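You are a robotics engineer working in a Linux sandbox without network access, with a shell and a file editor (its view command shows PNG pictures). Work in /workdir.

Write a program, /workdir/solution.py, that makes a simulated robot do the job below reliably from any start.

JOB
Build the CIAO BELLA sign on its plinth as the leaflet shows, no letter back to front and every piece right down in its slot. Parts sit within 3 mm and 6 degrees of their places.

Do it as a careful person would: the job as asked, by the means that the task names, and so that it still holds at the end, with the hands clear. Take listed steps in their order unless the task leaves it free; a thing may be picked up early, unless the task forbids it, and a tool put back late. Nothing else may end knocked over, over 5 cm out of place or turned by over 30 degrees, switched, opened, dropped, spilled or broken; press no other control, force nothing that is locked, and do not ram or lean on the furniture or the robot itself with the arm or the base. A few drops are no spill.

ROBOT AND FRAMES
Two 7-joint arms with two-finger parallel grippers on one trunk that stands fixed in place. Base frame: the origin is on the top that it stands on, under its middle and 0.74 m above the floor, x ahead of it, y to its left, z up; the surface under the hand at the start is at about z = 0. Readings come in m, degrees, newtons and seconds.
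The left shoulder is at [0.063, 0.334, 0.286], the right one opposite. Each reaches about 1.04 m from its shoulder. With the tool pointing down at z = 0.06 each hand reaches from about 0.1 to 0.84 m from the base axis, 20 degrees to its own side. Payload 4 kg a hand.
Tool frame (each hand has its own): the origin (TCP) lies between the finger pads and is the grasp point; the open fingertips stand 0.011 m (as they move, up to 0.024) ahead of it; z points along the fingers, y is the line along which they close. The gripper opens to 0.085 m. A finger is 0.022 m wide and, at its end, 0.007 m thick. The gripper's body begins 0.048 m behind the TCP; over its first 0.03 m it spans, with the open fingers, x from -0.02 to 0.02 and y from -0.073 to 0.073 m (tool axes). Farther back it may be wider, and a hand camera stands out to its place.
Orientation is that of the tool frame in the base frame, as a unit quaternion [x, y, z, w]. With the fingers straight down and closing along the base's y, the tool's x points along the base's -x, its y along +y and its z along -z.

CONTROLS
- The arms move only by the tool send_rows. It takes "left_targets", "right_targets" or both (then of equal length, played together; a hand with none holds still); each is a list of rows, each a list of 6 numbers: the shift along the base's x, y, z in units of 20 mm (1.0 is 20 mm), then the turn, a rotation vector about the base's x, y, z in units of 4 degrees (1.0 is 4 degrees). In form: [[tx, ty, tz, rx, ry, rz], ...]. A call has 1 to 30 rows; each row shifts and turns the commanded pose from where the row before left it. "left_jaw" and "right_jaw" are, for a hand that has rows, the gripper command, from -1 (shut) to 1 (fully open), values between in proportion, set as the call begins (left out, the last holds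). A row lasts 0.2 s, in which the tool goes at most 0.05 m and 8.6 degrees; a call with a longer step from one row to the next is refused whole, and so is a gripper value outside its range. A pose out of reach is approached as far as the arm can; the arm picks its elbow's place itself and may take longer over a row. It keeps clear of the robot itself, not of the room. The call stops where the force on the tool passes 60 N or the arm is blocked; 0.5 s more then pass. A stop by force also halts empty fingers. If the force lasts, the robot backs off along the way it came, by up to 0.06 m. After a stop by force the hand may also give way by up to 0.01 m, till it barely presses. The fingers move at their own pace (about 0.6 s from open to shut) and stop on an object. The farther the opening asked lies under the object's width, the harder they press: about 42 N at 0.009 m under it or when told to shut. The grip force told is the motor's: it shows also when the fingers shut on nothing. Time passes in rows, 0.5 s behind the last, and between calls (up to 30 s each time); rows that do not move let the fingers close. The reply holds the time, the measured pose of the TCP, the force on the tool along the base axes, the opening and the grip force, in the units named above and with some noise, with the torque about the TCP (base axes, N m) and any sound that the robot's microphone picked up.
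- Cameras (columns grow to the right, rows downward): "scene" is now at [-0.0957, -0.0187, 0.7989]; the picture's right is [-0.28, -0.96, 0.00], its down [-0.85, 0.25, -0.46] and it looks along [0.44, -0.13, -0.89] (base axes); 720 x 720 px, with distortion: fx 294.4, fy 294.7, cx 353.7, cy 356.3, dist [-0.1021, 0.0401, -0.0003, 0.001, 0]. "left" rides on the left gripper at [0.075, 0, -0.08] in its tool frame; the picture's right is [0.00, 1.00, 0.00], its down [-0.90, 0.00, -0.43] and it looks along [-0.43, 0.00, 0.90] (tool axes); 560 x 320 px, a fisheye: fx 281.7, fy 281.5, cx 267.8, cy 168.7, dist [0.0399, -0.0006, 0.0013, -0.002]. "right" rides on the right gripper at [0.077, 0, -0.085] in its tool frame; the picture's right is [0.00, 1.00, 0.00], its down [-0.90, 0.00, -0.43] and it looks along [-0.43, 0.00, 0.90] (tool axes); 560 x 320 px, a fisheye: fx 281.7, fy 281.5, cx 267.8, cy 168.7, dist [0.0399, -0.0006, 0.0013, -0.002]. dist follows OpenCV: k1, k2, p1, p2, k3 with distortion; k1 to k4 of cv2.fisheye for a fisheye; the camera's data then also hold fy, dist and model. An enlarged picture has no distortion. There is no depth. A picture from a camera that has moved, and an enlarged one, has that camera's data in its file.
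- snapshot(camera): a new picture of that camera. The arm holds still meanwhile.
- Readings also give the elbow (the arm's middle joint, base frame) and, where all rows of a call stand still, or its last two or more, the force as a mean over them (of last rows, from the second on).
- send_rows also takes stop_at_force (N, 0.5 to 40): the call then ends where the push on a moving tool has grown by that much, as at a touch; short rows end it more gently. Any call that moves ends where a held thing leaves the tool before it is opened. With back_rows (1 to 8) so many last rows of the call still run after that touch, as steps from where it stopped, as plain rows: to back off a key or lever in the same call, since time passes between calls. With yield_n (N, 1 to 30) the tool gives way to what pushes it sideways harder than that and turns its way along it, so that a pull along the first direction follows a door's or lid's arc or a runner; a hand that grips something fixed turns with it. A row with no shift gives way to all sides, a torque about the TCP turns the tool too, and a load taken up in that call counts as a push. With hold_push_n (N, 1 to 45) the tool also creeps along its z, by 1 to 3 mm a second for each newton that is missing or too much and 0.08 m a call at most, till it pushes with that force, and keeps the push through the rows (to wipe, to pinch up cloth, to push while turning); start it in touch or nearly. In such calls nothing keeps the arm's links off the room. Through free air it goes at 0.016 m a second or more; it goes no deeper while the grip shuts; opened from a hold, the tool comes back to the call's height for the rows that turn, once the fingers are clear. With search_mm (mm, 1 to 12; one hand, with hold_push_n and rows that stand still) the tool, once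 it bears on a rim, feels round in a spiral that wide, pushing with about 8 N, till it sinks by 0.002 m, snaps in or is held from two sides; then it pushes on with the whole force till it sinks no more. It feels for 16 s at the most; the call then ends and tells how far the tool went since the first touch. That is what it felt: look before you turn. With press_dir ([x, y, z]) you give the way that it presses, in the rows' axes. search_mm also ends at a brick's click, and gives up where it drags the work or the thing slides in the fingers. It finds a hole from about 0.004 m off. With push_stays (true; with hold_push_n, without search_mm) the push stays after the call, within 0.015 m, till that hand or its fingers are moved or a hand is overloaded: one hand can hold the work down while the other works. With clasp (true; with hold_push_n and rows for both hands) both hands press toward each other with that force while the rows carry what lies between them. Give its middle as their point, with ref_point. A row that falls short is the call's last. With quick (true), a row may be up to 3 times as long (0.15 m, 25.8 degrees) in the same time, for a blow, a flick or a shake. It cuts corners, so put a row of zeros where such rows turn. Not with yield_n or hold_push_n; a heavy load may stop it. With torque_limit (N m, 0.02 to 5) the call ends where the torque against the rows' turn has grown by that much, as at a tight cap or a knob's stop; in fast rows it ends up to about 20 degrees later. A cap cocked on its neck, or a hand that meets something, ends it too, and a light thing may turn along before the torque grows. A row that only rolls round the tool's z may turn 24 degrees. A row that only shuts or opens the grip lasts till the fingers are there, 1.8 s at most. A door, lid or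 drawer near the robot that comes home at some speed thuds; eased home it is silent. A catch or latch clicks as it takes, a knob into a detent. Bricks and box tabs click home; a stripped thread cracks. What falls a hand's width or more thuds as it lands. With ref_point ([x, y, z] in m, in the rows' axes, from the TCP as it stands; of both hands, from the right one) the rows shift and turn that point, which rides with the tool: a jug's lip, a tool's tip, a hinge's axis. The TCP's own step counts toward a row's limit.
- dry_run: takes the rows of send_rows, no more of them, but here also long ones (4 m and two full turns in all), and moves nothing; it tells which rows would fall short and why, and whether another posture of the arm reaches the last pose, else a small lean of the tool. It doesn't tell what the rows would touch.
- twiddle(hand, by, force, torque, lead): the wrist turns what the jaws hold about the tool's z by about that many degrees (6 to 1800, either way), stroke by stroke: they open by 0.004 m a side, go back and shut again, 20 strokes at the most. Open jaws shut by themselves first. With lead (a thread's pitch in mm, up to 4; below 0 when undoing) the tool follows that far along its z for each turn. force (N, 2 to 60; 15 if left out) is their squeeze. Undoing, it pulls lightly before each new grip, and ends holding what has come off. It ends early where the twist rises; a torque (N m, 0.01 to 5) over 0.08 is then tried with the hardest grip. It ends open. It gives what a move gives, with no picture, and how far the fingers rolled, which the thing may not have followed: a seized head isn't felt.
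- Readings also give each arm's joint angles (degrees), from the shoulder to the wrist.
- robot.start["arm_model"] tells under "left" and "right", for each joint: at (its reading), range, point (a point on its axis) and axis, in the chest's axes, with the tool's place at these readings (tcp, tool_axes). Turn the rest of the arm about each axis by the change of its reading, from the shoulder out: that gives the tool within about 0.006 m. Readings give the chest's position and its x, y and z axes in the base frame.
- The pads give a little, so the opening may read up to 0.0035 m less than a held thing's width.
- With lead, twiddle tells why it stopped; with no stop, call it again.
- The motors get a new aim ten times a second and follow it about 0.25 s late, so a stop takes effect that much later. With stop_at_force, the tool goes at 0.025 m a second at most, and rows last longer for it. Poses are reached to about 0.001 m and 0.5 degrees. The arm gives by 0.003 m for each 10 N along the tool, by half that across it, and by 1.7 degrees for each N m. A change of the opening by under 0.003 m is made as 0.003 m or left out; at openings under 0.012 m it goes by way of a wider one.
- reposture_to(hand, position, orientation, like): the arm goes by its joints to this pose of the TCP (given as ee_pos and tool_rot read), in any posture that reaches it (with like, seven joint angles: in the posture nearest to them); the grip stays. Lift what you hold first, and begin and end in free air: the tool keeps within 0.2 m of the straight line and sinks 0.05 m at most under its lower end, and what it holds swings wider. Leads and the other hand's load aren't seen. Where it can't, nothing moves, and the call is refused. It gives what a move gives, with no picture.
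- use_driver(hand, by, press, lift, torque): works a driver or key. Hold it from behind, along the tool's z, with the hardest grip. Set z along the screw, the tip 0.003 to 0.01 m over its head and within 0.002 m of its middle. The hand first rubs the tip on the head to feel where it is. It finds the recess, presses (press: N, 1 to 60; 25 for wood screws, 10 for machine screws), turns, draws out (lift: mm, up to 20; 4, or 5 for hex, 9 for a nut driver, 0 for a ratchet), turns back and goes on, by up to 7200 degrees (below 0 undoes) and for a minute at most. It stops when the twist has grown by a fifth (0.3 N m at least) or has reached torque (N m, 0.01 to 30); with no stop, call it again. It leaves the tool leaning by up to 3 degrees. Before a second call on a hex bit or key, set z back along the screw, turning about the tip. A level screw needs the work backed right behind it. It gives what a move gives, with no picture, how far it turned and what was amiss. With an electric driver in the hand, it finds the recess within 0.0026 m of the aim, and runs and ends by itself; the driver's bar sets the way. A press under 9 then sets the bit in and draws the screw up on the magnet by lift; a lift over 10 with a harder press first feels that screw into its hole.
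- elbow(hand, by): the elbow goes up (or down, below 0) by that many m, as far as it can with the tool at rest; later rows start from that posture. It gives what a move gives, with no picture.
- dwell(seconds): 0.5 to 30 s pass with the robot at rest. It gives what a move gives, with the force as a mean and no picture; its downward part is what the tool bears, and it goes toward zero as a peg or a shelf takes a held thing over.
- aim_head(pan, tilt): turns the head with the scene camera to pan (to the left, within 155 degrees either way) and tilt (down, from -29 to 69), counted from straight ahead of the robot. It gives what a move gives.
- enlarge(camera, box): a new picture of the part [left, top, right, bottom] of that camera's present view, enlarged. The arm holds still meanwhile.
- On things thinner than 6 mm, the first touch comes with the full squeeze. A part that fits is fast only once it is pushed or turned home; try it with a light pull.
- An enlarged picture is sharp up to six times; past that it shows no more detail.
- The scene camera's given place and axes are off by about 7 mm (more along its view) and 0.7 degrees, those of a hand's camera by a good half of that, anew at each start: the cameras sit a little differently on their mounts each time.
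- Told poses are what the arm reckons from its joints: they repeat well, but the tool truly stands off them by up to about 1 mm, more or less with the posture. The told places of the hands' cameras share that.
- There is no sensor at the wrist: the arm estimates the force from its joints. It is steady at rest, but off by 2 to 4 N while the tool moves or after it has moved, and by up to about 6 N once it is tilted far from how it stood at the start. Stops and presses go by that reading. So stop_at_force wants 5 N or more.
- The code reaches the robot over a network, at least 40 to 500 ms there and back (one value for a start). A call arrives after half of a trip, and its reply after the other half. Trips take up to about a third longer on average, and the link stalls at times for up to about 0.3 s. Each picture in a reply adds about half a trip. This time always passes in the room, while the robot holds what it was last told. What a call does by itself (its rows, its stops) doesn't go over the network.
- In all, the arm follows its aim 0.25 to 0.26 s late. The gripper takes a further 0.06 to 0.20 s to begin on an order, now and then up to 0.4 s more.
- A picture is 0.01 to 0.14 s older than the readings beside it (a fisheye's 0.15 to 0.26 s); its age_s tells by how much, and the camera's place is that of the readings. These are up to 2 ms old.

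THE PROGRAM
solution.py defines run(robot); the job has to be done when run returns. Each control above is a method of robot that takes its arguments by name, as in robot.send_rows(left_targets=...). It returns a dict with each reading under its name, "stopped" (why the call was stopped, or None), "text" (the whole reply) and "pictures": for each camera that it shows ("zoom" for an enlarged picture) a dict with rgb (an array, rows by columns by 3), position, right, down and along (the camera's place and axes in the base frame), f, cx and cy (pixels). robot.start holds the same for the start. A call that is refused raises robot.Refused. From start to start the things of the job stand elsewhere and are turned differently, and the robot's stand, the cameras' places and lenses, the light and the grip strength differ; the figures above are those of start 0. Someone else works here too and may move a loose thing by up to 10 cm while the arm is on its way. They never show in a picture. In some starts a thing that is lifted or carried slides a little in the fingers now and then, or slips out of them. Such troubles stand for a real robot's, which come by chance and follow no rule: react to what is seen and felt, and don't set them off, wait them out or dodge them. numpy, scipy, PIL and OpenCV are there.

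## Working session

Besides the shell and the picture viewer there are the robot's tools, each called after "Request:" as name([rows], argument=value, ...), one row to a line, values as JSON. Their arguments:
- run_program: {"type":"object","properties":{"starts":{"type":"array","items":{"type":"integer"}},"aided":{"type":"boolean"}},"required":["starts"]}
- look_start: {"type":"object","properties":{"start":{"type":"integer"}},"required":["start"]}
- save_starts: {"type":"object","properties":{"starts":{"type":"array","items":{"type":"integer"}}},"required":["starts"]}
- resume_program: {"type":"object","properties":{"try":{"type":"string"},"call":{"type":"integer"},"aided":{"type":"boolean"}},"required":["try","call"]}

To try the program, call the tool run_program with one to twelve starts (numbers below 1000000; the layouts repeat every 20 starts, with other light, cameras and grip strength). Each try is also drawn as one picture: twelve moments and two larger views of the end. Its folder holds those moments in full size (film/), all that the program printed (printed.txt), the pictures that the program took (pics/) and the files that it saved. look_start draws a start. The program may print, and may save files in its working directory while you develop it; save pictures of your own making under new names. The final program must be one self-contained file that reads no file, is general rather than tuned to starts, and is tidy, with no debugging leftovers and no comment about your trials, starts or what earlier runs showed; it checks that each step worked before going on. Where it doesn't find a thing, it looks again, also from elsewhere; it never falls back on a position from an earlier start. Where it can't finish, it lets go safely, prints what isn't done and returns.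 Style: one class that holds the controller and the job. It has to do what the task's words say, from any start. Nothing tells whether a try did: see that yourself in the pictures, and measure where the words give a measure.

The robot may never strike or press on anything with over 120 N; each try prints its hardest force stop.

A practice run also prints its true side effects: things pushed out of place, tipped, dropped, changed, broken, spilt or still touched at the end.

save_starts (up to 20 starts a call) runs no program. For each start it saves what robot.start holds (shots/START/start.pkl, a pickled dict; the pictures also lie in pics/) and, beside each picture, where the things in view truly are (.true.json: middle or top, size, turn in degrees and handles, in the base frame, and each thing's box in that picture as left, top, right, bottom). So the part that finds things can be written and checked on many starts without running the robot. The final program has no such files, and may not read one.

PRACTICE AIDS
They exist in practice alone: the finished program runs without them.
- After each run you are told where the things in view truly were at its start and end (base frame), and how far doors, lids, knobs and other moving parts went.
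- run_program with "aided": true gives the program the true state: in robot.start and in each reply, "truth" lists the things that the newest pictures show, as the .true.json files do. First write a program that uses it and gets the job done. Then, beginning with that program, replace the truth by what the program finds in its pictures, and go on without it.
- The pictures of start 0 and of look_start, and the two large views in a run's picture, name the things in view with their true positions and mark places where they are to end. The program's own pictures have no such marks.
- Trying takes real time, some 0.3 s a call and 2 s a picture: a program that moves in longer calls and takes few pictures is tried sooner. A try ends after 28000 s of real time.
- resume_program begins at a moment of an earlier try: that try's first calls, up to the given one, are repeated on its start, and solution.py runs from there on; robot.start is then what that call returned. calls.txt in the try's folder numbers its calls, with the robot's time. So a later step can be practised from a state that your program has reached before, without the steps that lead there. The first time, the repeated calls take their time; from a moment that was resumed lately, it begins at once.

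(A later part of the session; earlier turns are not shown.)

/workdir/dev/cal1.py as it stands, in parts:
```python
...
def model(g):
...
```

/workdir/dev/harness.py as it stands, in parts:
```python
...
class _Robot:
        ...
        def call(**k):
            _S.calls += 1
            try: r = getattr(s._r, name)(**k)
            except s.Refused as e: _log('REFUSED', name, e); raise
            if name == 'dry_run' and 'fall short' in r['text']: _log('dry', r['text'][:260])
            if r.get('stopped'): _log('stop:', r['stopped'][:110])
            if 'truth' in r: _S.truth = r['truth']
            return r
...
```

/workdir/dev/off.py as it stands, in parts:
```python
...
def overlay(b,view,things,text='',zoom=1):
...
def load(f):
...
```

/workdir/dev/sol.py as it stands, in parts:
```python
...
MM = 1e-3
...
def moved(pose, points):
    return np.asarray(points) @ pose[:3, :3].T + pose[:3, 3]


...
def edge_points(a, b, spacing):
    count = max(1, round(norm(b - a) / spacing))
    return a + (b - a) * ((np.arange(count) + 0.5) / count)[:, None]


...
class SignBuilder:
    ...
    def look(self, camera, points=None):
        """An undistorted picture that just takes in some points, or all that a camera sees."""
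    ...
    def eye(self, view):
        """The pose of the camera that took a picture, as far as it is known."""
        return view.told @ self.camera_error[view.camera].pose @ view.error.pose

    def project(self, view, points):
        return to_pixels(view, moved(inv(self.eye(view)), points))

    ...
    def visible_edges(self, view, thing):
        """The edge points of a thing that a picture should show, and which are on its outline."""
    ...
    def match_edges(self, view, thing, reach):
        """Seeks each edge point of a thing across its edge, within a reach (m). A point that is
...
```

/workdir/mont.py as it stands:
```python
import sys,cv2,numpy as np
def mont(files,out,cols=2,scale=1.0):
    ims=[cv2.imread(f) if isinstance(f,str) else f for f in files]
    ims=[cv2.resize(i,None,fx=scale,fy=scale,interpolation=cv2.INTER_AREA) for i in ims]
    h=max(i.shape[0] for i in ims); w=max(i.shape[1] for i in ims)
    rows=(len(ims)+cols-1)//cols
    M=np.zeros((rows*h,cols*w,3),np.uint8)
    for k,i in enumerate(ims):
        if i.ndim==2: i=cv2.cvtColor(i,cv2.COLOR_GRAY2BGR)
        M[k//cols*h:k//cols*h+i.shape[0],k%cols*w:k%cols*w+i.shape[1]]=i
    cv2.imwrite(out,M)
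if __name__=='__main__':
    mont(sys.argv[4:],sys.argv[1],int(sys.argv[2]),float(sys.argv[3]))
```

```bash
cd /workdir && cat > dev/v.py <<'E'
# v.py RUNDIR n1 n2 ... : overlays of the dumps with those numbers (or call=N: first dumps after that call)
from off import *
import glob,re
d=sys.argv[1]; ims=[]; fs=sorted(glob.glob(d+'/dbg/*.pkl'))
def after(c):
    i=[k for k,f in enumerate(fs) if 'look' in f and int(re.search(r'look(\d+)',f).group(1))<=c][-1]
    return fs[i+1] if i+1<len(fs) and 'look' not in fs[i+1] else fs[i]
for a in sys.argv[2:]:
    f=after(int(a)); b,m=load(f)
    for v in getattr(m,'views',None) or [m.view]:
        th=[m.piece,b.plinth] if hasattr(m,'piece') else b.pieces+[b.plinth]
        ims.append(cv2.resize(overlay(b,v,th,'%s %s'%(v.camera,v.call)),(640,640)))
mont(ims,'pics/a.png',min(len(ims),3 if len(ims)>4 else 2),1 if len(ims)<=4 else .85)
E
python dev/v.py runs/010_start9 220 228; grep -v "reposture\|  rec \|survey\|stop:\|forget\|loose\|settle\|force': 10\|follow {} \|?" runs/010_start2/printed.txt | cut -c1-180 | head -120
```

```text
[11 22s] table namespace(far=np.float64(0.7399999999999997), left=np.float64(0.6000000000000016), right=np.float64(-0.6899999999999995)) plinth (297.3 -66.0 -4.5 h-90.1 l0.3)
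[38 78s] calibrated (307.2 -60.6 -0.0 h-89.8 l0.0) left [-2.874  0.187  4.03   0.281 -0.4    1.025] right [ 5.078  0.653 -4.617 -2.202  1.174 -1.198] scene [ -1.182  -1.959 -12.84 
[38 78s]     s 1.00 [-0.  -0.  -0.   0.2 -0.1 -0.1] l 0.87 [ 0.1 -0.4 -0.1  0.5  0.6  0.3] l 1.00 [-0.1  0.1 -0.1 -0.  -0.7 -1.6] l 0.99 [-0.   0.3  0.1 -0.5  0.1  1.3] r 0.91 [-0.
[43 91s]   + pink A (439.2 -485.9 18.6 h104.5 l0.3) d0.05 s1.00
[44 91s]   + pink L (402.7 -352.5 20.4 h-76.1 l0.3) d0.13 s1.00
[45 91s]   + pink L (376.9 293.5 19.6 h69.7 l0.2) d0.13 s1.00
[46 91s]   + pink B (348.5 -438.4 19.4 h-75.2 l0.2) d0.05 s1.00
[47 91s]   + pink E (284.1 255.8 18.3 h69.8 l0.1) d0.06 s1.00
[47 91s]   + blue C (353.0 229.2 21.0 h69.7 l0.1) d0.17 s1.00
[47 91s]   + blue O (305.6 318.7 21.9 h70.1 l0.2) d0.14 s1.00
[48 91s]   + blue A (331.3 384.8 17.6 h69.8 l0.2) d0.10 s0.98
[49 91s]   + blue I (332.4 -373.7 16.9 h105.3 l0.0) d0.10 s1.00
[50 91s]   + yellow lemon (215.2 328.6 14.7 h154.4 l0.1) d0.12 s1.00
[51 91s]   + yellow lemon (185.3 -193.6 15.7 h100.4 l0.2) d0.12 s1.00
[55 115s] APPROACH True pink B (348.5 -438.4 19.4 h-75.2 l0.2) d0.05 s1.00 right tilt 0 w16 cost 0.9 ('low', 0) [-43.  17. -28. 126.  13.  40. 111.]
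[67 132s]   held d0.13 slid [-0.3  0.4  1.1] [ 0.2 -0.6 -0.1] in slot (-0.1 -1.1 96.8 h0.1 l0.9) plinth moved [0.2 1.  0.3] agree [0.98 1.  ]
[70 135s]   held d0.10 slid [-0.1 -0.3 -0.5] [ 0.1  0.2 -0. ] in slot (-0.2 0.3 45.5 h0.1 l0.5) plinth moved [ 0.2 -0.3 -0.5] agree [0.97 1.  ]
[75 143s]   follow {'stop_at_force': 6} off [ 0.1 -0.   2.8] F [0.8, -1.1, 4.7] w 0.016 33.4 2.2s
[76 144s]   follow {'hold_push_n': 10} off [ 0.1  0.3 -0.2] F [0.3, -1.7, 10.1] w 0.016 34.1 1.3s
[78 144s]   held d0.14 slid [ 0.5 -0.  -0.8] [-0.2 -0.2  0. ] in slot (0.3 0.3 -0.0 h-0.4 l0.3) plinth moved [ 0.2  0.2 -0.3] agree [1.   0.98]
[88 171s] APPROACH True pink E (284.1 255.8 18.3 h69.8 l0.1) d0.06 s1.00 right tilt 0 w16 cost 1.2 ('low', 1) [68. 51. -1. 59.  1. 71.  0.]
[100 190s]   held d0.08 slid [ 2.2 -0.4  0.6] [ 0.2  0.4 -0. ] in slot (2.7 1.0 96.4 h0.3 l0.3) plinth moved [-0.4 -0.9  0.6] agree [1. 1.]
[103 192s]   held d0.09 slid [-0.1 -0.2  0.3] [ 0.  0. -0.] in slot (0.3 -0.3 46.2 h-0.3 l0.3) plinth moved [-0.1 -0.1 -0.3] agree [0.95 1.  ]
[107 199s]   follow {'stop_at_force': 6} off [-0.   0.2  2.8] F [-1.5, 0.6, 3.1] w 0.016 34.0 2.1s
[108 200s]   follow {'hold_push_n': 10} off [0.1 0.1 0. ] F [-2.4, -0.4, 9.6] w 0.016 34.0 1.3s
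[110 200s]   held d0.07 slid [-0.1  0.3 -1.1] [ 0.1 -0.2 -0. ] in slot (-0.6 -0.1 0.3 h-0.4 l0.3) plinth moved [-0.   0.2 -0.7] agree [1. 1.]
[119 222s] APPROACH True pink L (402.7 -352.5 20.4 h-76.1 l0.3) d0.13 s1.00 right tilt -0 w16 cost 0.7 ('low', 2) [-15.  19. -16. 120.   8.  41. -83.]
[131 238s]   held d0.09 slid [-2.1 -0.4 -0.2] [-0.2  3.9  0. ] in slot (-2.2 -0.7 95.0 h0.0 l3.9) plinth moved [ 0.3 -0.3  0.9] agree [0.98 1.  ]
[134 240s]   held d0.05 slid [-0.3 -0.4  0.6] [-0.1  0.6  0. ] in slot (-0.6 0.4 46.7 h0.2 l0.7) plinth moved [-0.2  0.2 -0. ] agree [1.   0.99]
[139 248s]   follow {'stop_at_force': 6} off [0.5 0.1 4.1] F [-1.0, 0.2, 1.8] w 0.016 33.6 2.0s
[140 249s]   follow {'hold_push_n': 10} off [ 0.1  0.  -0.1] F [-1.8, -1.6, 11.1] w 0.016 34.0 1.3s
[142 249s]   held d0.07 slid [-0.2 -0.3 -0.3] [-0.1  0.4 -0.1] in slot (-0.7 0.1 1.4 h0.0 l0.6) plinth moved [-0.1 -0.1  0.1] agree [1. 1.]
[151 270s] APPROACH True pink L (376.9 293.5 19.6 h69.7 l0.2) d0.13 s1.00 left tilt -0 w16 cost 0.9 ('low', 3) [ 13.  16.   5. 125.  -1.  39. -77.]
[163 289s]   held d0.05 slid [-1.   0.5 -2.6] [0.1 4.1 0.1] in slot (-0.9 0.1 93.5 h0.3 l4.1) plinth moved [-0.5  0.3  0.2] agree [0.99 1.  ]
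[166 292s]   held d0.03 slid [-0.3 -0.3 -0.2] [-0.2 -0.   0. ] in slot (0.1 0.1 45.7 h-0.0 l0.4) plinth moved [-0.5 -0.  -0.2] agree [0.99 1.  ]
[171 299s]   follow {'stop_at_force': 6} off [0.3 0.2 3.1] F [-0.6, -0.3, 1.4] w 0.016 33.2 2.3s
[172 300s]   follow {'hold_push_n': 10} off [ 0.  -0.2  0. ] F [-1.9, 2.3, 10.9] w 0.016 34.1 1.3s
[174 300s]   held d0.06 slid [-0.   0.3 -2.1] [ 0.1 -1.1 -0. ] in slot (-0.2 -0.0 -1.0 h-0.1 l0.9) plinth moved [-0.3  0.  -0.5] agree [0.94 0.98]
[184 328s] APPROACH True pink A (439.2 -485.9 18.6 h104.5 l0.3) d0.05 s1.00 right tilt 0 w16 cost 1.3 ('low', 4) [-41.  29. -27. 108.  17.  48. 110.]
[196 345s]   held d0.05 slid [-0.1  0.1  1.3] [-0.2  1.3  0.1] in slot (-1.4 0.6 96.3 h-179.9 l1.1) plinth moved [ 1.5 -0.3  0.7] agree [1. 1.]
[199 348s]   held d0.10 slid [ 0.3 -0.3  1.2] [-0.2 -0.1 -0.1] in slot (-0.2 -0.5 46.7 h-179.9 l0.4) plinth moved [-0.   0.1  0.2] agree [1. 1.]
[204 356s]   follow {'stop_at_force': 6} off [ 0.2 -0.4  3.8] F [-0.6, 0.1, 2.5] w 0.016 33.4 2.1s
[205 357s]   follow {'hold_push_n': 10} off [ 0.1  0.2 -0.2] F [-2.4, 0.7, 10.6] w 0.016 33.6 1.3s
[207 357s]   held d0.06 slid [-0.3  0.3 -1.8] [ 0.1  0.2 -0.1] in slot (0.8 0.2 0.4 h179.8 l0.6) plinth moved [-0.3 -0.1 -0.7] agree [0.68 0.98]
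[217 380s] APPROACH True blue C (353.0 229.2 21.0 h69.7 l0.1) d0.17 s1.00 left tilt 0 w16 cost 0.8 ('high', 1) [ 18.  15.  -3. 125.   1.  40.  88.]
[228 397s]   held d0.11 slid [-0.  -0.3  2.4] [ 0.3 -1.3  0. ] in slot (1.4 -0.2 98.8 h-0.3 l1.3) plinth moved [-0.3  0.1 -0. ] agree [0.93 1.  ]
[231 399s]   held d0.12 slid [-0.3 -0.   0.4] [ 0.2  0.4 -0. ] in slot (0.9 -0.2 46.6 h0.3 l0.2) plinth moved [-0.3 -0.  -0.1] agree [0.97 0.98]
[235 406s]   follow {'stop_at_force': 6} off [ 0.5 -0.   3.7] F [1.3, -1.9, 2.3] w 0.016 33.1 2.1s
[236 407s]   follow {'hold_push_n': 10} off [ 0.1  0.2 -0.3] F [-0.3, 0.2, 10.2] w 0.016 33.6 1.3s
[238 407s]   held d0.14 slid [ 0.4 -0.1 -1. ] [ 0.1 -0.  -0. ] in slot (0.0 0.5 0.4 h0.2 l0.4) plinth moved [ 0.3  0.2 -0.1] agree [0.97 0.99]
[247 429s] APPROACH True blue I (332.4 -373.7 16.9 h105.3 l0.0) d0.10 s1.00 right tilt -0 w16 cost 1.2 ('high', 2) [ -3.  12.   8. 131.  -3.  37. -62.]
[258 443s]   held d0.15 slid [-1.   0.6  1.7] [-0.  -0.8 -0. ] in slot (-0.0 -1.1 97.3 h180.0 l0.9) plinth moved [ 0.2  0.1 -0.1] agree [0.88 1.  ]
[261 446s]   held d0.08 slid [-0.7 -0.1  1.1] [-0.  -0.2  0. ] in slot (0.2 -0.3 46.6 h-180.0 l0.3) plinth moved [0.6 0.2 0.2] agree [1. 1.]
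[266 453s]   follow {'stop_at_force': 6} off [-0.4  0.3  3.7] F [0.1, -0.8, 2.9] w 0.016 33.9 2.0s
[267 454s]   follow {'hold_push_n': 10} off [ 0.2  0.  -0.2] F [-1.1, -3.0, 10.8] w 0.016 33.9 1.3s
[269 454s]   held d0.09 slid [ 0.5  0.4 -0.8] [-0.  -0.1 -0.1] in slot (-0.4 -0.1 1.0 h180.0 l0.1) plinth moved [-0.3 -0.2 -0.3] agree [1.   0.99]
[278 476s] APPROACH True blue A (331.3 384.8 17.6 h69.8 l0.2) d0.10 s0.98 left tilt 12 w16 cost 1.3 ('high', 3) [-33.  18. -14. 125.  -7.  45. -45.]
[290 493s]   held d0.20 slid [0.4 0.3 0.5] [-0.1  0.6 -0.1] in slot (0.0 -0.0 96.3 h180.0 l0.8) plinth moved [-0.4 -0.7  0. ] agree [0.99 1.  ]
[293 496s]   held d0.24 slid [0.8 0.  0.5] [-0.1 -0.1  0.1] in slot (-0.6 -0.1 46.4 h180.0 l0.4) plinth moved [-0.5  0.2 -0. ] agree [1. 1.]
[298 504s]   follow {'stop_at_force': 6} off [ 0.4 -0.4  2.9] F [0.0, -0.4, 2.3] w 0.016 34.0 2.3s
[299 505s]   follow {'hold_push_n': 10} off [ 0.1 -0.3 -0.1] F [-1.3, 2.6, 9.2] w 0.016 33.8 1.3s
[301 505s]   held d0.29 slid [ 0.  -0.3 -0.3] [-0.2  0.2  0.1] in slot (0.8 0.2 0.3 h-180.0 l0.2) plinth moved [-0.1  0.3  0.2] agree [1.   0.99]
[312 536s] APPROACH True blue O (305.6 318.7 21.9 h70.1 l0.2) d0.14 s1.00 right tilt 0 w16 cost 1.5 ('high', 4) [69. 64. -1. 28.  1. 88.  1.]
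[323 550s]   held d0.14 slid [-0.2 -0.3 -3.4] [-0.1  1.2  0.1] in slot (-0.3 -1.8 92.8 h-179.9 l1.1) plinth moved [ 1.3  0.7 -0.2] agree [0.98 1.  ]
[326 553s]   held d0.12 slid [-0.4  0.4 -0.2] [-0.  -0.3  0.1] in slot (0.2 -0.2 45.9 h-179.8 l0.3) plinth moved [ 0.  -0.1 -0.1] agree [0.95 1.  ]
[331 560s]   follow {'stop_at_force': 6} off [ 0.1 -0.3  2.7] F [-0.3, -1.8, 4.0] w 0.016 33.7 2.1s
[332 561s]   follow {'hold_push_n': 10} off [ 0.   0.3 -0.1] F [-1.9, -2.0, 10.6] w 0.016 33.2 1.3s
[334 561s]   held d0.11 slid [-0.9 -0.1 -0.2] [0.  1.2 0.1] in slot (0.7 0.4 0.1 h-179.9 l1.4) plinth moved [0.2 0.2 0.1] agree [1. 1.]
[340 573s] travel failed left [77. 41.  0. 83.  0. 56.  3.] [ -51.   -0.   14.   98.    0.   82. -100.] (191.5 612.2 353.5 h164.9 l179.9)
[340 573s] APPROACH False yellow lemon (185.3 -193.6 15.7 h100.4 l0.2) d0.12 s1.00 left tilt -0 w16 cost 0.9 ('high', 0) [ -51.   -0.   14.   98.    0.   82. -100.]
[345 594s] APPROACH True yellow lemon (185.3 -193.6 15.7 h100.4 l0.2) d0.12 s1.00 left tilt 12 w16 cost 1.3 ('high', 0) [76. 50. -1. 66.  1. 76.  2.]
[352 604s] travel failed left [48. 20.  0. 99.  8. 71. 38.] [76. 48. -2. 64.  2. 79.  2.] (186.3 -194.2 142.9 h-79.6 l168.0)
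Setback: there was no clear way for the yellow lemon.
[425 767s] APPROACH True yellow lemon (215.2 328.6 14.7 h154.4 l0.1) d0.12 s1.00 right tilt 12 w16 cost 1.6 ('high', 0) [  66.   60.  -16.   45.    3.   74. -100.]
[436 780s]   held d0.22 slid [ 1.   0.1 -0.4] [-0.4 -0.1  0. ] in slot (0.2 -1.5 96.2 h-180.0 l0.6) plinth moved [-0.9  0.4 -0.7] agree [0.92 1.  ]
[439 783s]   held d0.25 slid [-0.8 -0.  -0.2] [-0.4  0.5  0. ] in slot (0.3 -0.4 45.8 h-179.9 l0.6) plinth moved [ 0.4 -0.2  0.3] agree [0.92 1.  ]
[442 788s]   follow {'stop_at_force': 6} off [ 0.4 -0.   2.8] F [-0.3, -1.2, 6.8] w 0.016 33.9 1.8s
[443 790s]   follow {'hold_push_n': 10} off [0.3 0.1 1.9] F [-0.9, -1.7, 9.3] w 0.016 33.7 1.4s
[445 790s]   held d0.23 slid [ 0.4 -0.4 -0.2] [-0.2  0.   0.1] in slot (-0.3 0.8 0.3 h-179.7 l0.3) plinth moved [-0.   0.3  0.2] agree [0.97 0.97]
Setback: no yellow lemon is in sight.
[580 1096s] travel failed left [-65.   0.   0.  98.   0.  82. -38.] [ -9.  -3.  46. 101.   1.  82. -40.] (227.7 577.7 344.7 h94.9 l178.5)
Setback: no yellow lemon is in sight.
[629 1190s]   + yellow lemon (337.8 85.2 91.1 h90.9 l0.1) d0.22 s1.00
[654 1240s]   + yellow lemon (337.8 85.2 91.1 h90.9 l0.1) d0.22 s1.00
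[676 1297s] APPROACH True yellow lemon (337.8 85.2 91.1 h90.9 l0.1) d0.22 s1.00 right tilt 0 w16 cost 0.8 ('high', 5) [55. 32. -1. 85.  1. 63. 34.]
[687 1310s]   held d0.50 slid [1.3 0.2 1.6] [-0.1  0.5  0.1] in slot (-0.8 -0.9 97.7 h-180.0 l0.7) plinth moved [-0.  -0.2  0.1] agree [0.99 1.  ]
[690 1313s]   held d0.52 slid [-3.3 -0.2  0.6] [ 0.2  4.4 -0. ] in slot (2.5 -0.5 46.8 h180.0 l4.1) plinth moved [0.3 0.3 0.1] agree [0.98 0.92]
[693 1316s]   held d0.55 slid [ 0.2  0.2 -0.4] [ 0.  -1.1 -0.1] in slot (-0.2 -0.3 46.0 h180.0 l1.2) plinth moved [-0.3 -0.3  0.1] agree [0.94 0.91]
[696 1318s]   held d0.55 slid [0.  0.1 0.3] [ 0.1 -0.2 -0. ] in slot (-0.8 -0.1 45.8 h179.9 l0.4) plinth moved [ 0.4  0.  -0. ] agree [0.94 0.91]
[699 1323s]   follow {'stop_at_force': 6} off [ 0.3 -0.1 18.3] F [0.1, -0.5, 3.0] w 0.016 33.9 1.3s
[700 1329s]   follow {'hold_push_n': 12, 'search_mm': 3} off [  0.5  -2.  -14.1] F [-1.6, 0.0, 0.5] w 0.016 33.5 6.0s
[702 1329s]   held d0.58 slid [ 0.6 -0.1 -0.1] [-0.1 -0.7  0. ] in slot (2.2 0.3 2.3 h179.5 l0.7) plinth moved [-0.3 -0.   0. ] agree [1.  0.9]
Setback: the yellow lemon does not sit in the fingers as it should.
[760 1434s] travel failed right [-57.  -2.   0. 124.   9.  64.  52.] [ 45.   5.   6. 117.  -7.  64. -35.] (255.9 -130.8 234.7 h-0.0 l172.6)
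Setback: no yellow lemon is in sight.
[793 1498s]   + yellow lemon (141.9 -111.2 7.9 h-90.3 l91.9) d0.18 s1.00
Setback: no yellow lemon is in sight.
[845 1606s]   + yellow lemon (142.1 -111.1 7.8 h-90.4 l91.8) d0.17 s1.00
Not done: the yellow lemon is not in slot 1 of the high step.
Not done: the yellow lemon is not in slot 6 of the high step.
[845 1606s] real 2827 s, cpu 302 s
```

View /workdir/pics/a.png

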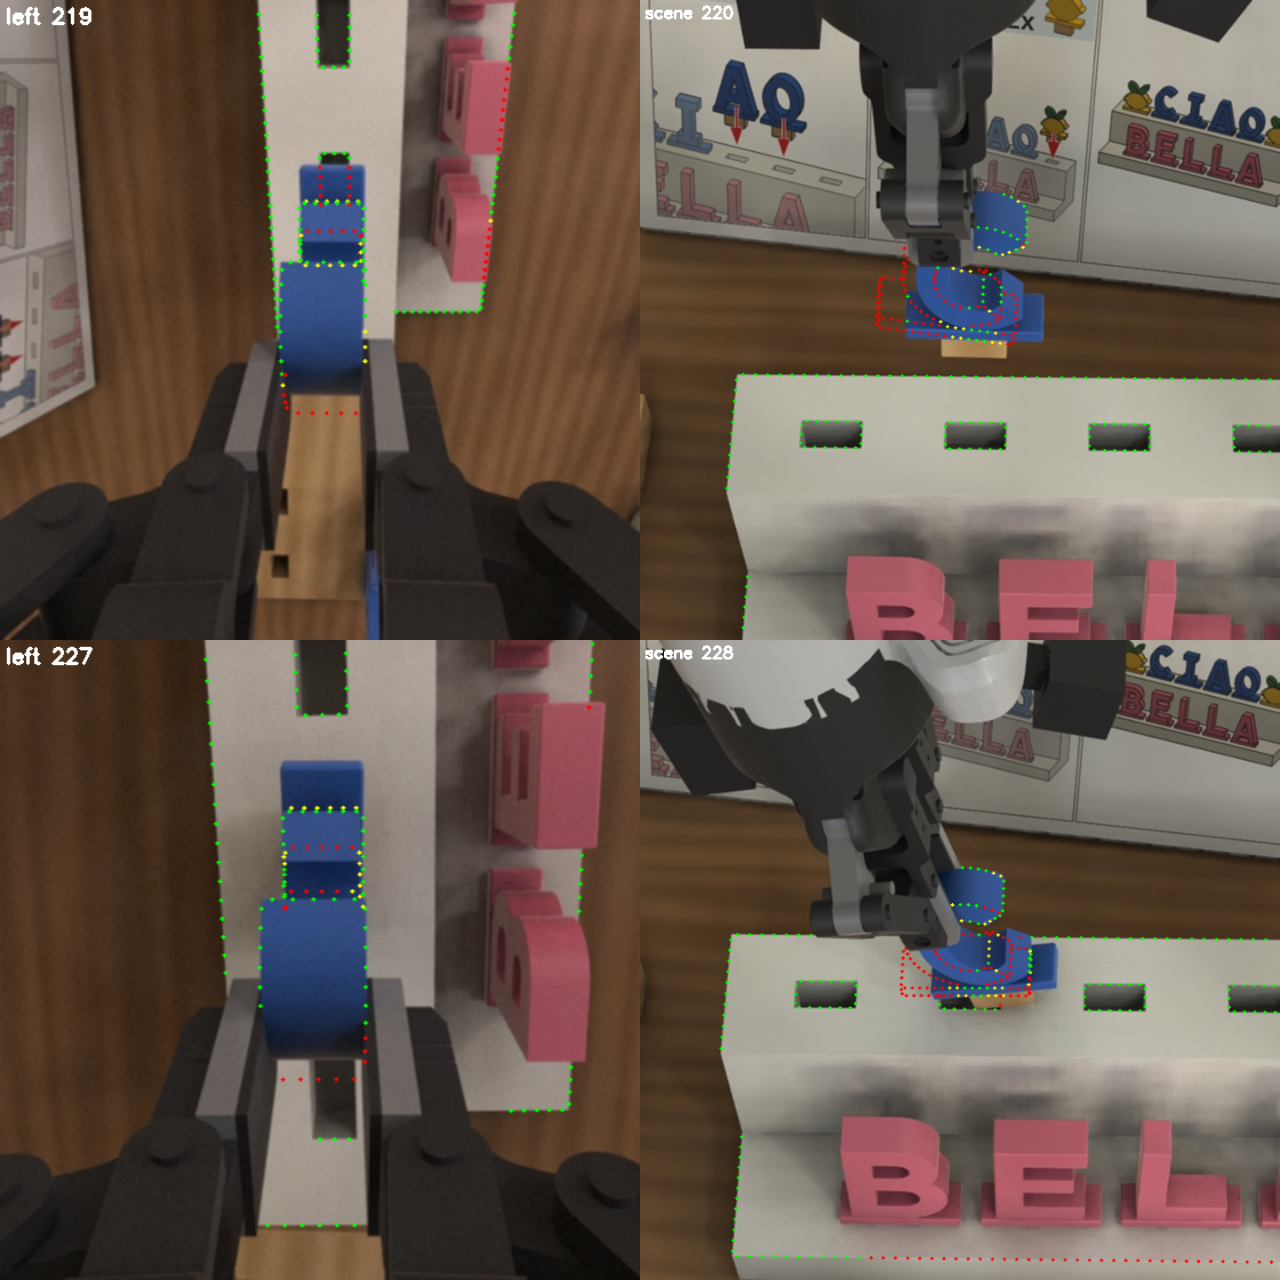

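```bash
cd /workdir
cat > dev/t6.py <<'E'
# rectified faces of held pieces from the scene view
from off import *
import glob
ims=[]
for d,calls in (('runs/010_start2',(70,103,134,199,231,261,293,326,439)),):
  fs=sorted(glob.glob(d+'/dbg/*.pkl'))
  for c in calls:
    i=[k for k,f in enumerate(fs) if f.endswith('look%03d.pkl'%c)][0]
    b,m=load(fs[i+1]); v=m.views[1]; p=m.piece
    side=np.sign(moved(inv(p.pose),b.eye(v)[:3,3])[1])
    S=7; xs=np.arange(-35*S,35*S)/S; zs=np.arange(72*S,-22*S,-1)/S
    g=np.stack(np.broadcast_arrays(xs[None,:],side*8.,zs[:,None]),-1)*MM
    im=cv2.remap(v.rgb,b.project(v,moved(p.pose,g)).astype(np.float32),None,cv2.INTER_CUBIC)
    im=np.ascontiguousarray((im[...,::-1]*1.5).clip(0,255).astype(np.uint8))
    for half,loops in p.model.prisms:
        for l in loops:
            for a,c2 in zip(l,np.roll(l,-1,0)):
                for q in edge_points(a,c2,1.5*MM): cv2.circle(im,(int(round((q[0]*1e3+35)*S)),int(round((72-q[1]*1e3)*S))),1,(255,255,255),-1)
    ims.append(im)
mont(ims,'pics/a.png',5,.8)
E
python dev/t6.py
```

```text
(no output)
```

View /workdir/pics/a.png

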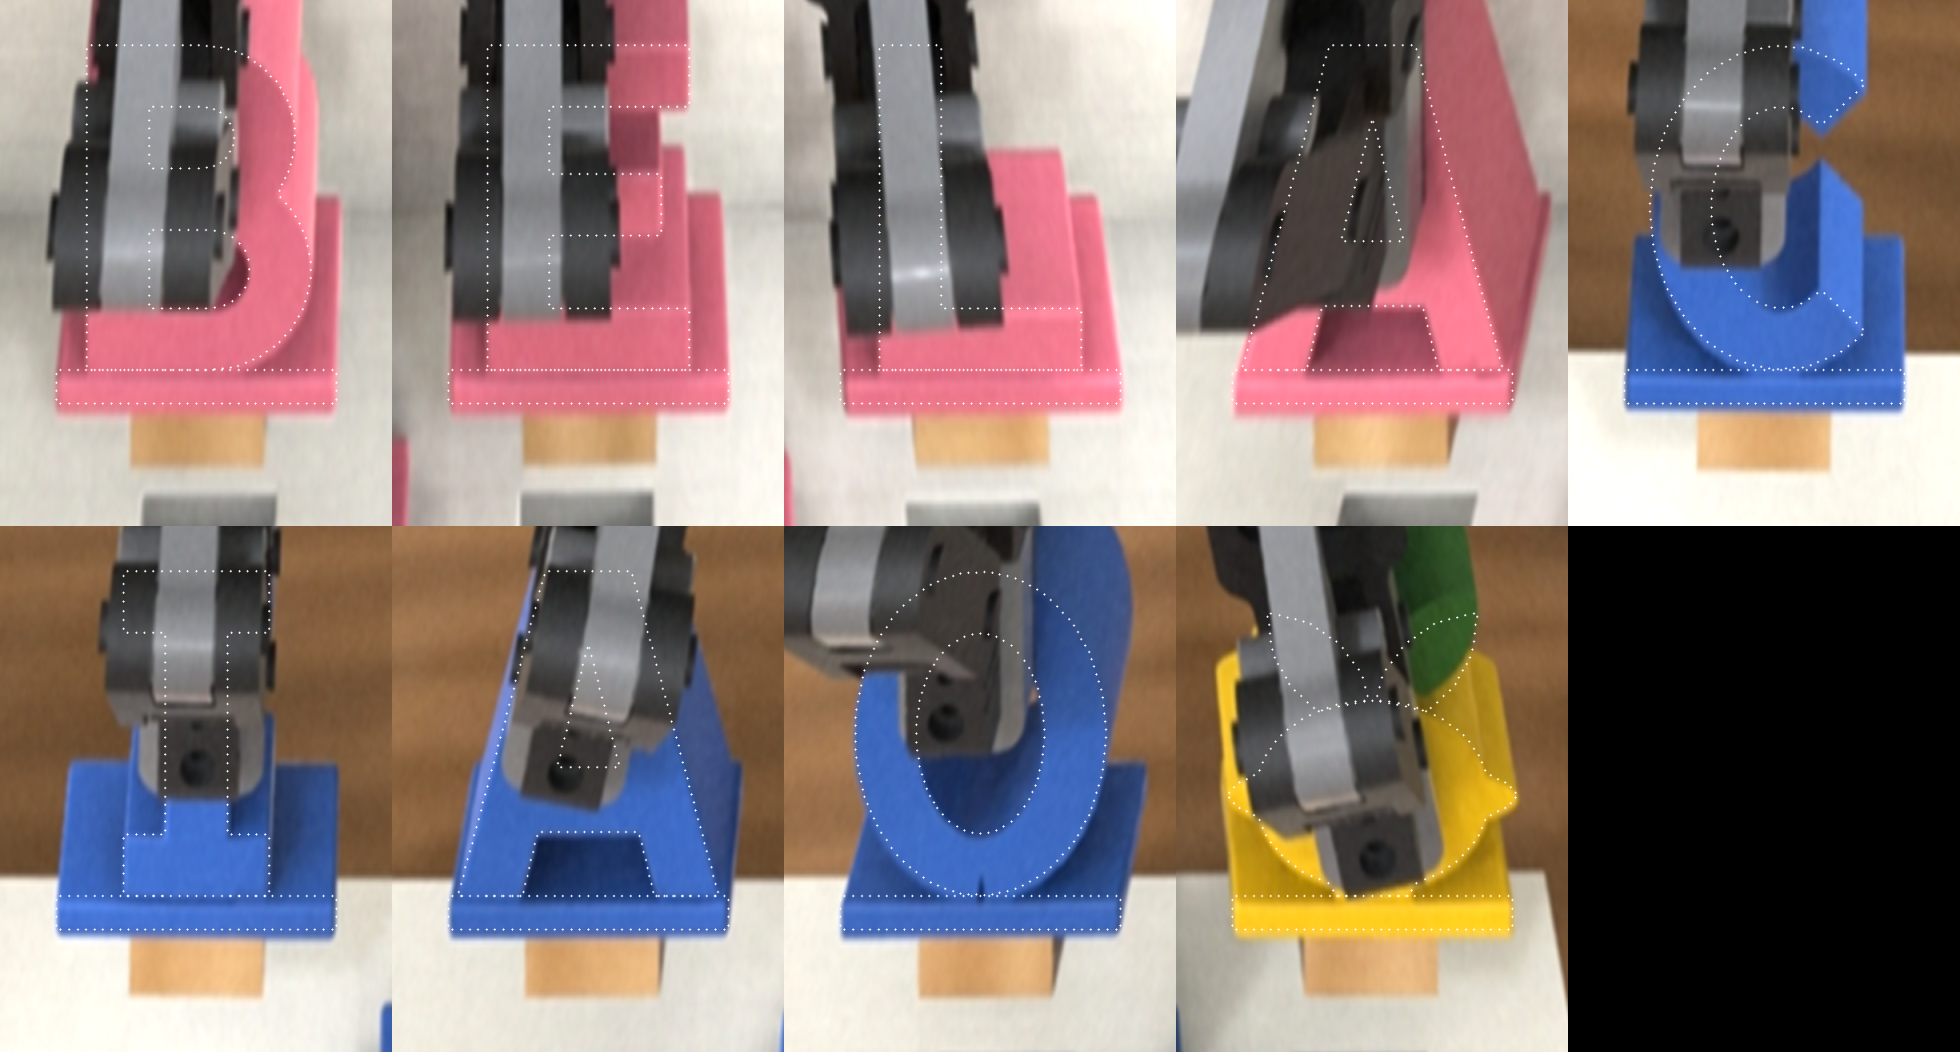

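```bash
cd /workdir && python dev/v.py runs/010_start2 439 696 301
```

```text
(no output)
```

View /workdir/pics/a.png

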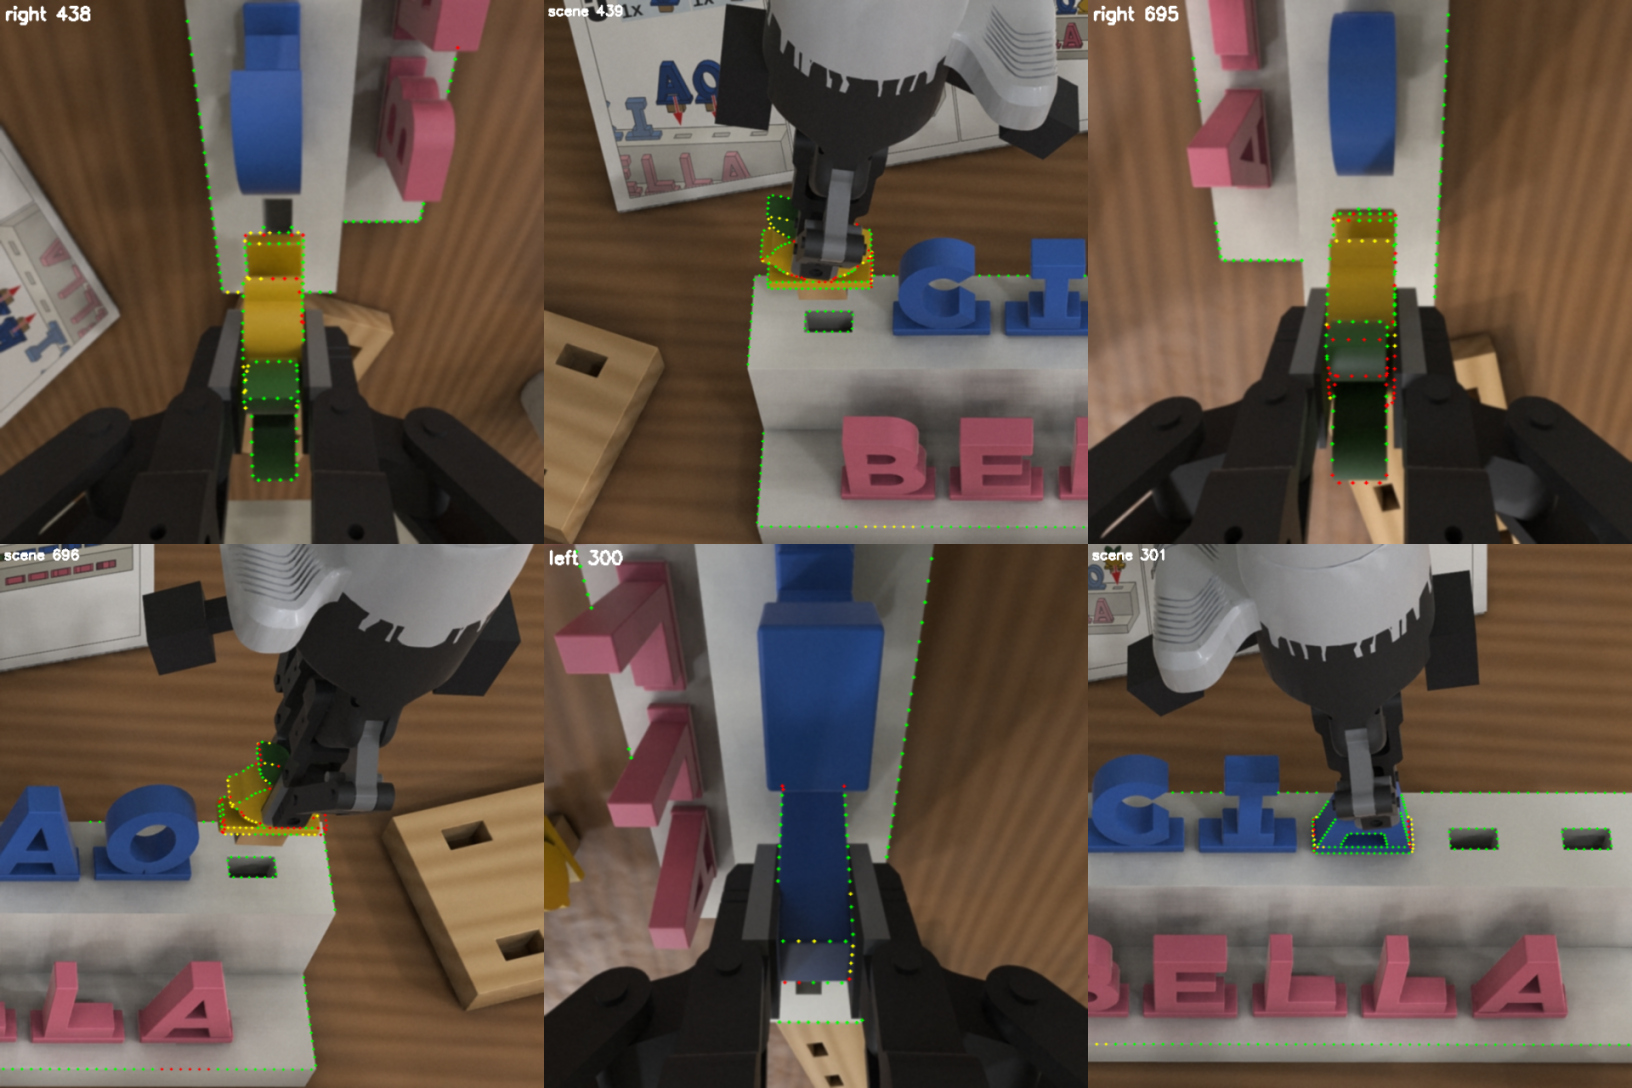

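```bash
cd /workdir && cat > dev/t7.py <<'E'
# signed edge residuals per shape / part, from the held dumps
from off import *
import glob
from collections import defaultdict
R=defaultdict(list)
for d in ('runs/010_start2','runs/010_start9'):
  for f in sorted(glob.glob(d+'/dbg/*_held.pkl')+glob.glob(d+'/dbg/*_loose.pkl')):
    b,m=load(f); p=m.piece
    if p.doubt>.31: continue
    for v in m.views:
        e=b.visible_edges(v,p)
        if len(e.point)==0: continue
        mt=b.match_edges(v,p,1.5*MM); T=inv(b.eye(v))@p.pose
        miss=np.sum(moved(T,mt.point)*mt.plane,axis=1)*np.sign(np.sum((e.away@T[:3,:3].T)*mt.plane,axis=1))
        for pt,al,o,x,fo in zip(e.point,e.along,e.outline,miss,mt.found):
            part='foot' if pt[2]<.00601 and (abs(pt[1])>.0085 or abs(pt[0])>.0249) else p.kind.split()[1]
            if part=='lemon' and pt[2]>.0405: part='leaf'
            if fo and o: R[(part,'ridge' if abs(al[1])>.9 else 'face',v.camera=='scene')].append(x*1e3)
for k in sorted(R): print(k,len(R[k]),'%.2f +- %.2f'%(np.median(R[k]),np.std(R[k])))
E
python dev/t7.py
```

```text
('A', 'face', False) 895 0.00 +- 0.33
('A', 'face', True) 294 0.09 +- 0.30
('A', 'ridge', False) 84 0.22 +- 0.40
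('A', 'ridge', True) 16 -0.67 +- 0.58
('B', 'face', False) 526 -0.02 +- 0.22
('B', 'face', True) 121 -0.17 +- 0.24
('B', 'ridge', False) 57 0.13 +- 0.53
('B', 'ridge', True) 46 -0.24 +- 0.25
('C', 'face', False) 285 -0.10 +- 0.29
('C', 'face', True) 115 -0.20 +- 0.45
('C', 'ridge', False) 71 -0.04 +- 0.47
('C', 'ridge', True) 51 0.04 +- 0.38
('E', 'face', False) 522 -0.01 +- 0.37
('E', 'face', True) 145 -0.14 +- 0.34
('E', 'ridge', False) 124 -0.04 +- 0.34
('E', 'ridge', True) 64 0.10 +- 0.22
('I', 'face', False) 506 -0.03 +- 0.37
('I', 'face', True) 49 0.00 +- 0.27
('I', 'ridge', False) 63 -0.14 +- 0.32
('I', 'ridge', True) 8 -0.01 +- 0.17
('L', 'face', False) 1040 0.01 +- 0.35
('L', 'face', True) 53 -0.01 +- 0.41
('L', 'ridge', False) 95 0.34 +- 0.35
('L', 'ridge', True) 53 -0.01 +- 0.36
('O', 'face', False) 295 -0.03 +- 0.19
('O', 'face', True) 186 -0.29 +- 0.28
('O', 'ridge', False) 46 0.10 +- 0.26
('foot', 'face', False) 2062 0.08 +- 0.27
('foot', 'face', True) 1275 0.11 +- 0.28
('foot', 'ridge', False) 537 0.04 +- 0.43
('foot', 'ridge', True) 523 0.17 +- 0.32
('leaf', 'face', False) 291 -0.03 +- 0.39
('leaf', 'face', True) 35 -0.61 +- 0.42
('leaf', 'ridge', False) 80 -0.11 +- 0.33
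('leaf', 'ridge', True) 20 -0.26 +- 0.43
('lemon', 'face', False) 213 0.02 +- 0.44
('lemon', 'face', True) 88 -0.36 +- 0.34
('lemon', 'ridge', False) 64 -0.34 +- 0.54
('lemon', 'ridge', True) 37 0.02 +- 0.32
```

```bash
cd /workdir && grep -n "dry\|REFUSED\|travel failed" runs/010_start*/printed.txt | cut -c1-330; grep -A12 "^\[345 " runs/010_start2/printed.txt | cut -c1-250; grep "stop:" runs/010_start*/printed.txt | cut -d: -f3- | cut -c1-100| sed 's/row [0-9]*//' | sort | uniq -c; sed -n 345,356p runs/010_start2/calls.txt | cut -c1-200
```

```text
runs/010_start2/printed.txt:7:[28 62s] REFUSED reposture_to it found no way there; nothing moved
runs/010_start2/printed.txt:9:[33 74s] REFUSED reposture_to it found no way there; nothing moved
runs/010_start2/printed.txt:11:[37 78s] REFUSED reposture_to it found no way there; nothing moved
runs/010_start2/printed.txt:175:[340 573s] travel failed left [77. 41.  0. 83.  0. 56.  3.] [ -51.   -0.   14.   98.    0.   82. -100.] (191.5 612.2 353.5 h164.9 l179.9)
runs/010_start2/printed.txt:183:[352 604s] travel failed left [48. 20.  0. 99.  8. 71. 38.] [76. 48. -2. 64.  2. 79.  2.] (186.3 -194.2 142.9 h-79.6 l168.0)
runs/010_start2/printed.txt:478:[580 1096s] travel failed left [-65.   0.   0.  98.   0.  82. -38.] [ -9.  -3.  46. 101.   1.  82. -40.] (227.7 577.7 344.7 h94.9 l178.5)
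runs/010_start2/printed.txt:610:[760 1434s] travel failed right [-57.  -2.   0. 124.   9.  64.  52.] [ 45.   5.   6. 117.  -7.  64. -35.] (255.9 -130.8 234.7 h-0.0 l172.6)
runs/010_start9/printed.txt:273:[398 778s] travel failed left [ 41. -12.   0. 132.  -7.  68. -38.] [-53. -14. -36. 131.  -7.  68.  21.] (206.4 345.4 234.7 h0.0 l172.5)
runs/010_start9/printed.txt:331:[524 1004s] travel failed right [84. 34.  0. 97.  0. 49. 64.] [-27.  -1.  38.  99.   1.  82.  57.] (191.2 -612.4 353.1 h-7.8 l179.8)
runs/010_start9/printed.txt:346:[552 1052s] travel failed right [84. 34.  0. 97.  0. 49. 64.] [-45.  -1.  20.  99.   0.  82.  28.] (191.8 -611.8 353.3 h-36.3 l179.7)
[345 594s] APPROACH True yellow lemon (185.3 -193.6 15.7 h100.4 l0.2) d0.12 s1.00 left tilt 12 w16 cost 1.3 ('high', 0) [76. 50. -1. 66.  1. 76.  2.]
[346 594s]   loose yellow lemon (185.7 -192.0 15.9 h100.0 l0.1) d0.23 s1.00 moved [ 1.5 -0.6  0.2]
[348 598s]   follow {'stop_at_force': 10} off [-0.3  0.3 -0.6] F [1.9, -2.5, 3.1] w 0.036 0.2 3.1s
[349 598s]   loose yellow lemon (185.8 -191.8 15.9 h100.3 l0.1) d0.23 s1.00 moved [ 0.2 -0.2  0. ]
[351 602s]   follow {} off [ 0.1 -0.1 -0.3] F [1.2, -2.3, 2.2] w 0.016 34.0 1.5s
[352 604s] travel failed left [48. 20.  0. 99.  8. 71. 38.] [76. 48. -2. 64.  2. 79.  2.] (186.3 -194.2 142.9 h-79.6 l168.0)
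Setback: there was no clear way for the yellow lemon.
[352 604s]   forget yellow lemon (185.8 -191.8 15.9 h100.3 l0.1) d0.23 s1.00
[357 617s] reposture left True [ 41. -31.  70. 100.  29.  92. -36.] -> [-65.   0.   0.  98.   0.  82.   2.]
[358 617s] survey (514.0 24.0 0.0 h-78.0 l0.0) 0.80 (378.0 -428.0 0.0 h-76.0 l0.0) 0.88 (338.0 304.0 0.0 h-112.0 l0.0) 0.88
[360 617s]   rec left 360 [0.105 0.421 0.03 ] yellow lemon h155 d0.75 | yellow lemon h16 d0.80 | yellow lemon h100 d0.83
[360 617s]   rec left 360 [0.105 0.421 0.03 ] yellow lemon h-27 d0.70 | yellow lemon h151 d0.77 | yellow lemon h18 d0.92
[360 617s]   + yellow lemon? (123.0 481.5 12.0 h-26.5 l96.1) d0.70 s1.00
      7  stopped in  (left hand): the force on the tool changed by as much as was asked; the commanded 
      1  stopped in  (left hand): the held thing left the tool; the commanded pose is now the measured
      1  stopped in  (left hand): the held thing left the tool; the commanded pose is now the measured 
      2  stopped in  (right hand): it sank and bears again, or is held from two sides; the commanded po
     14  stopped in  (right hand): the force on the tool changed by as much as was asked; the commanded
      1  stopped in  (right hand): the held thing left the tool; the commanded pose is now the measured
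345 598.5 s send_rows
346 598.7 s enlarge
347 600.2 s send_rows
348 601.7 s send_rows
349 603.8 s send_rows
350 605.6 s send_rows
351 606.5 s send_rows
352 606.9 s dry_run
353 611.9 s send_rows
354 617.4 s reposture_to
355 617.6 s enlarge
356 620.6 s enlarge
```

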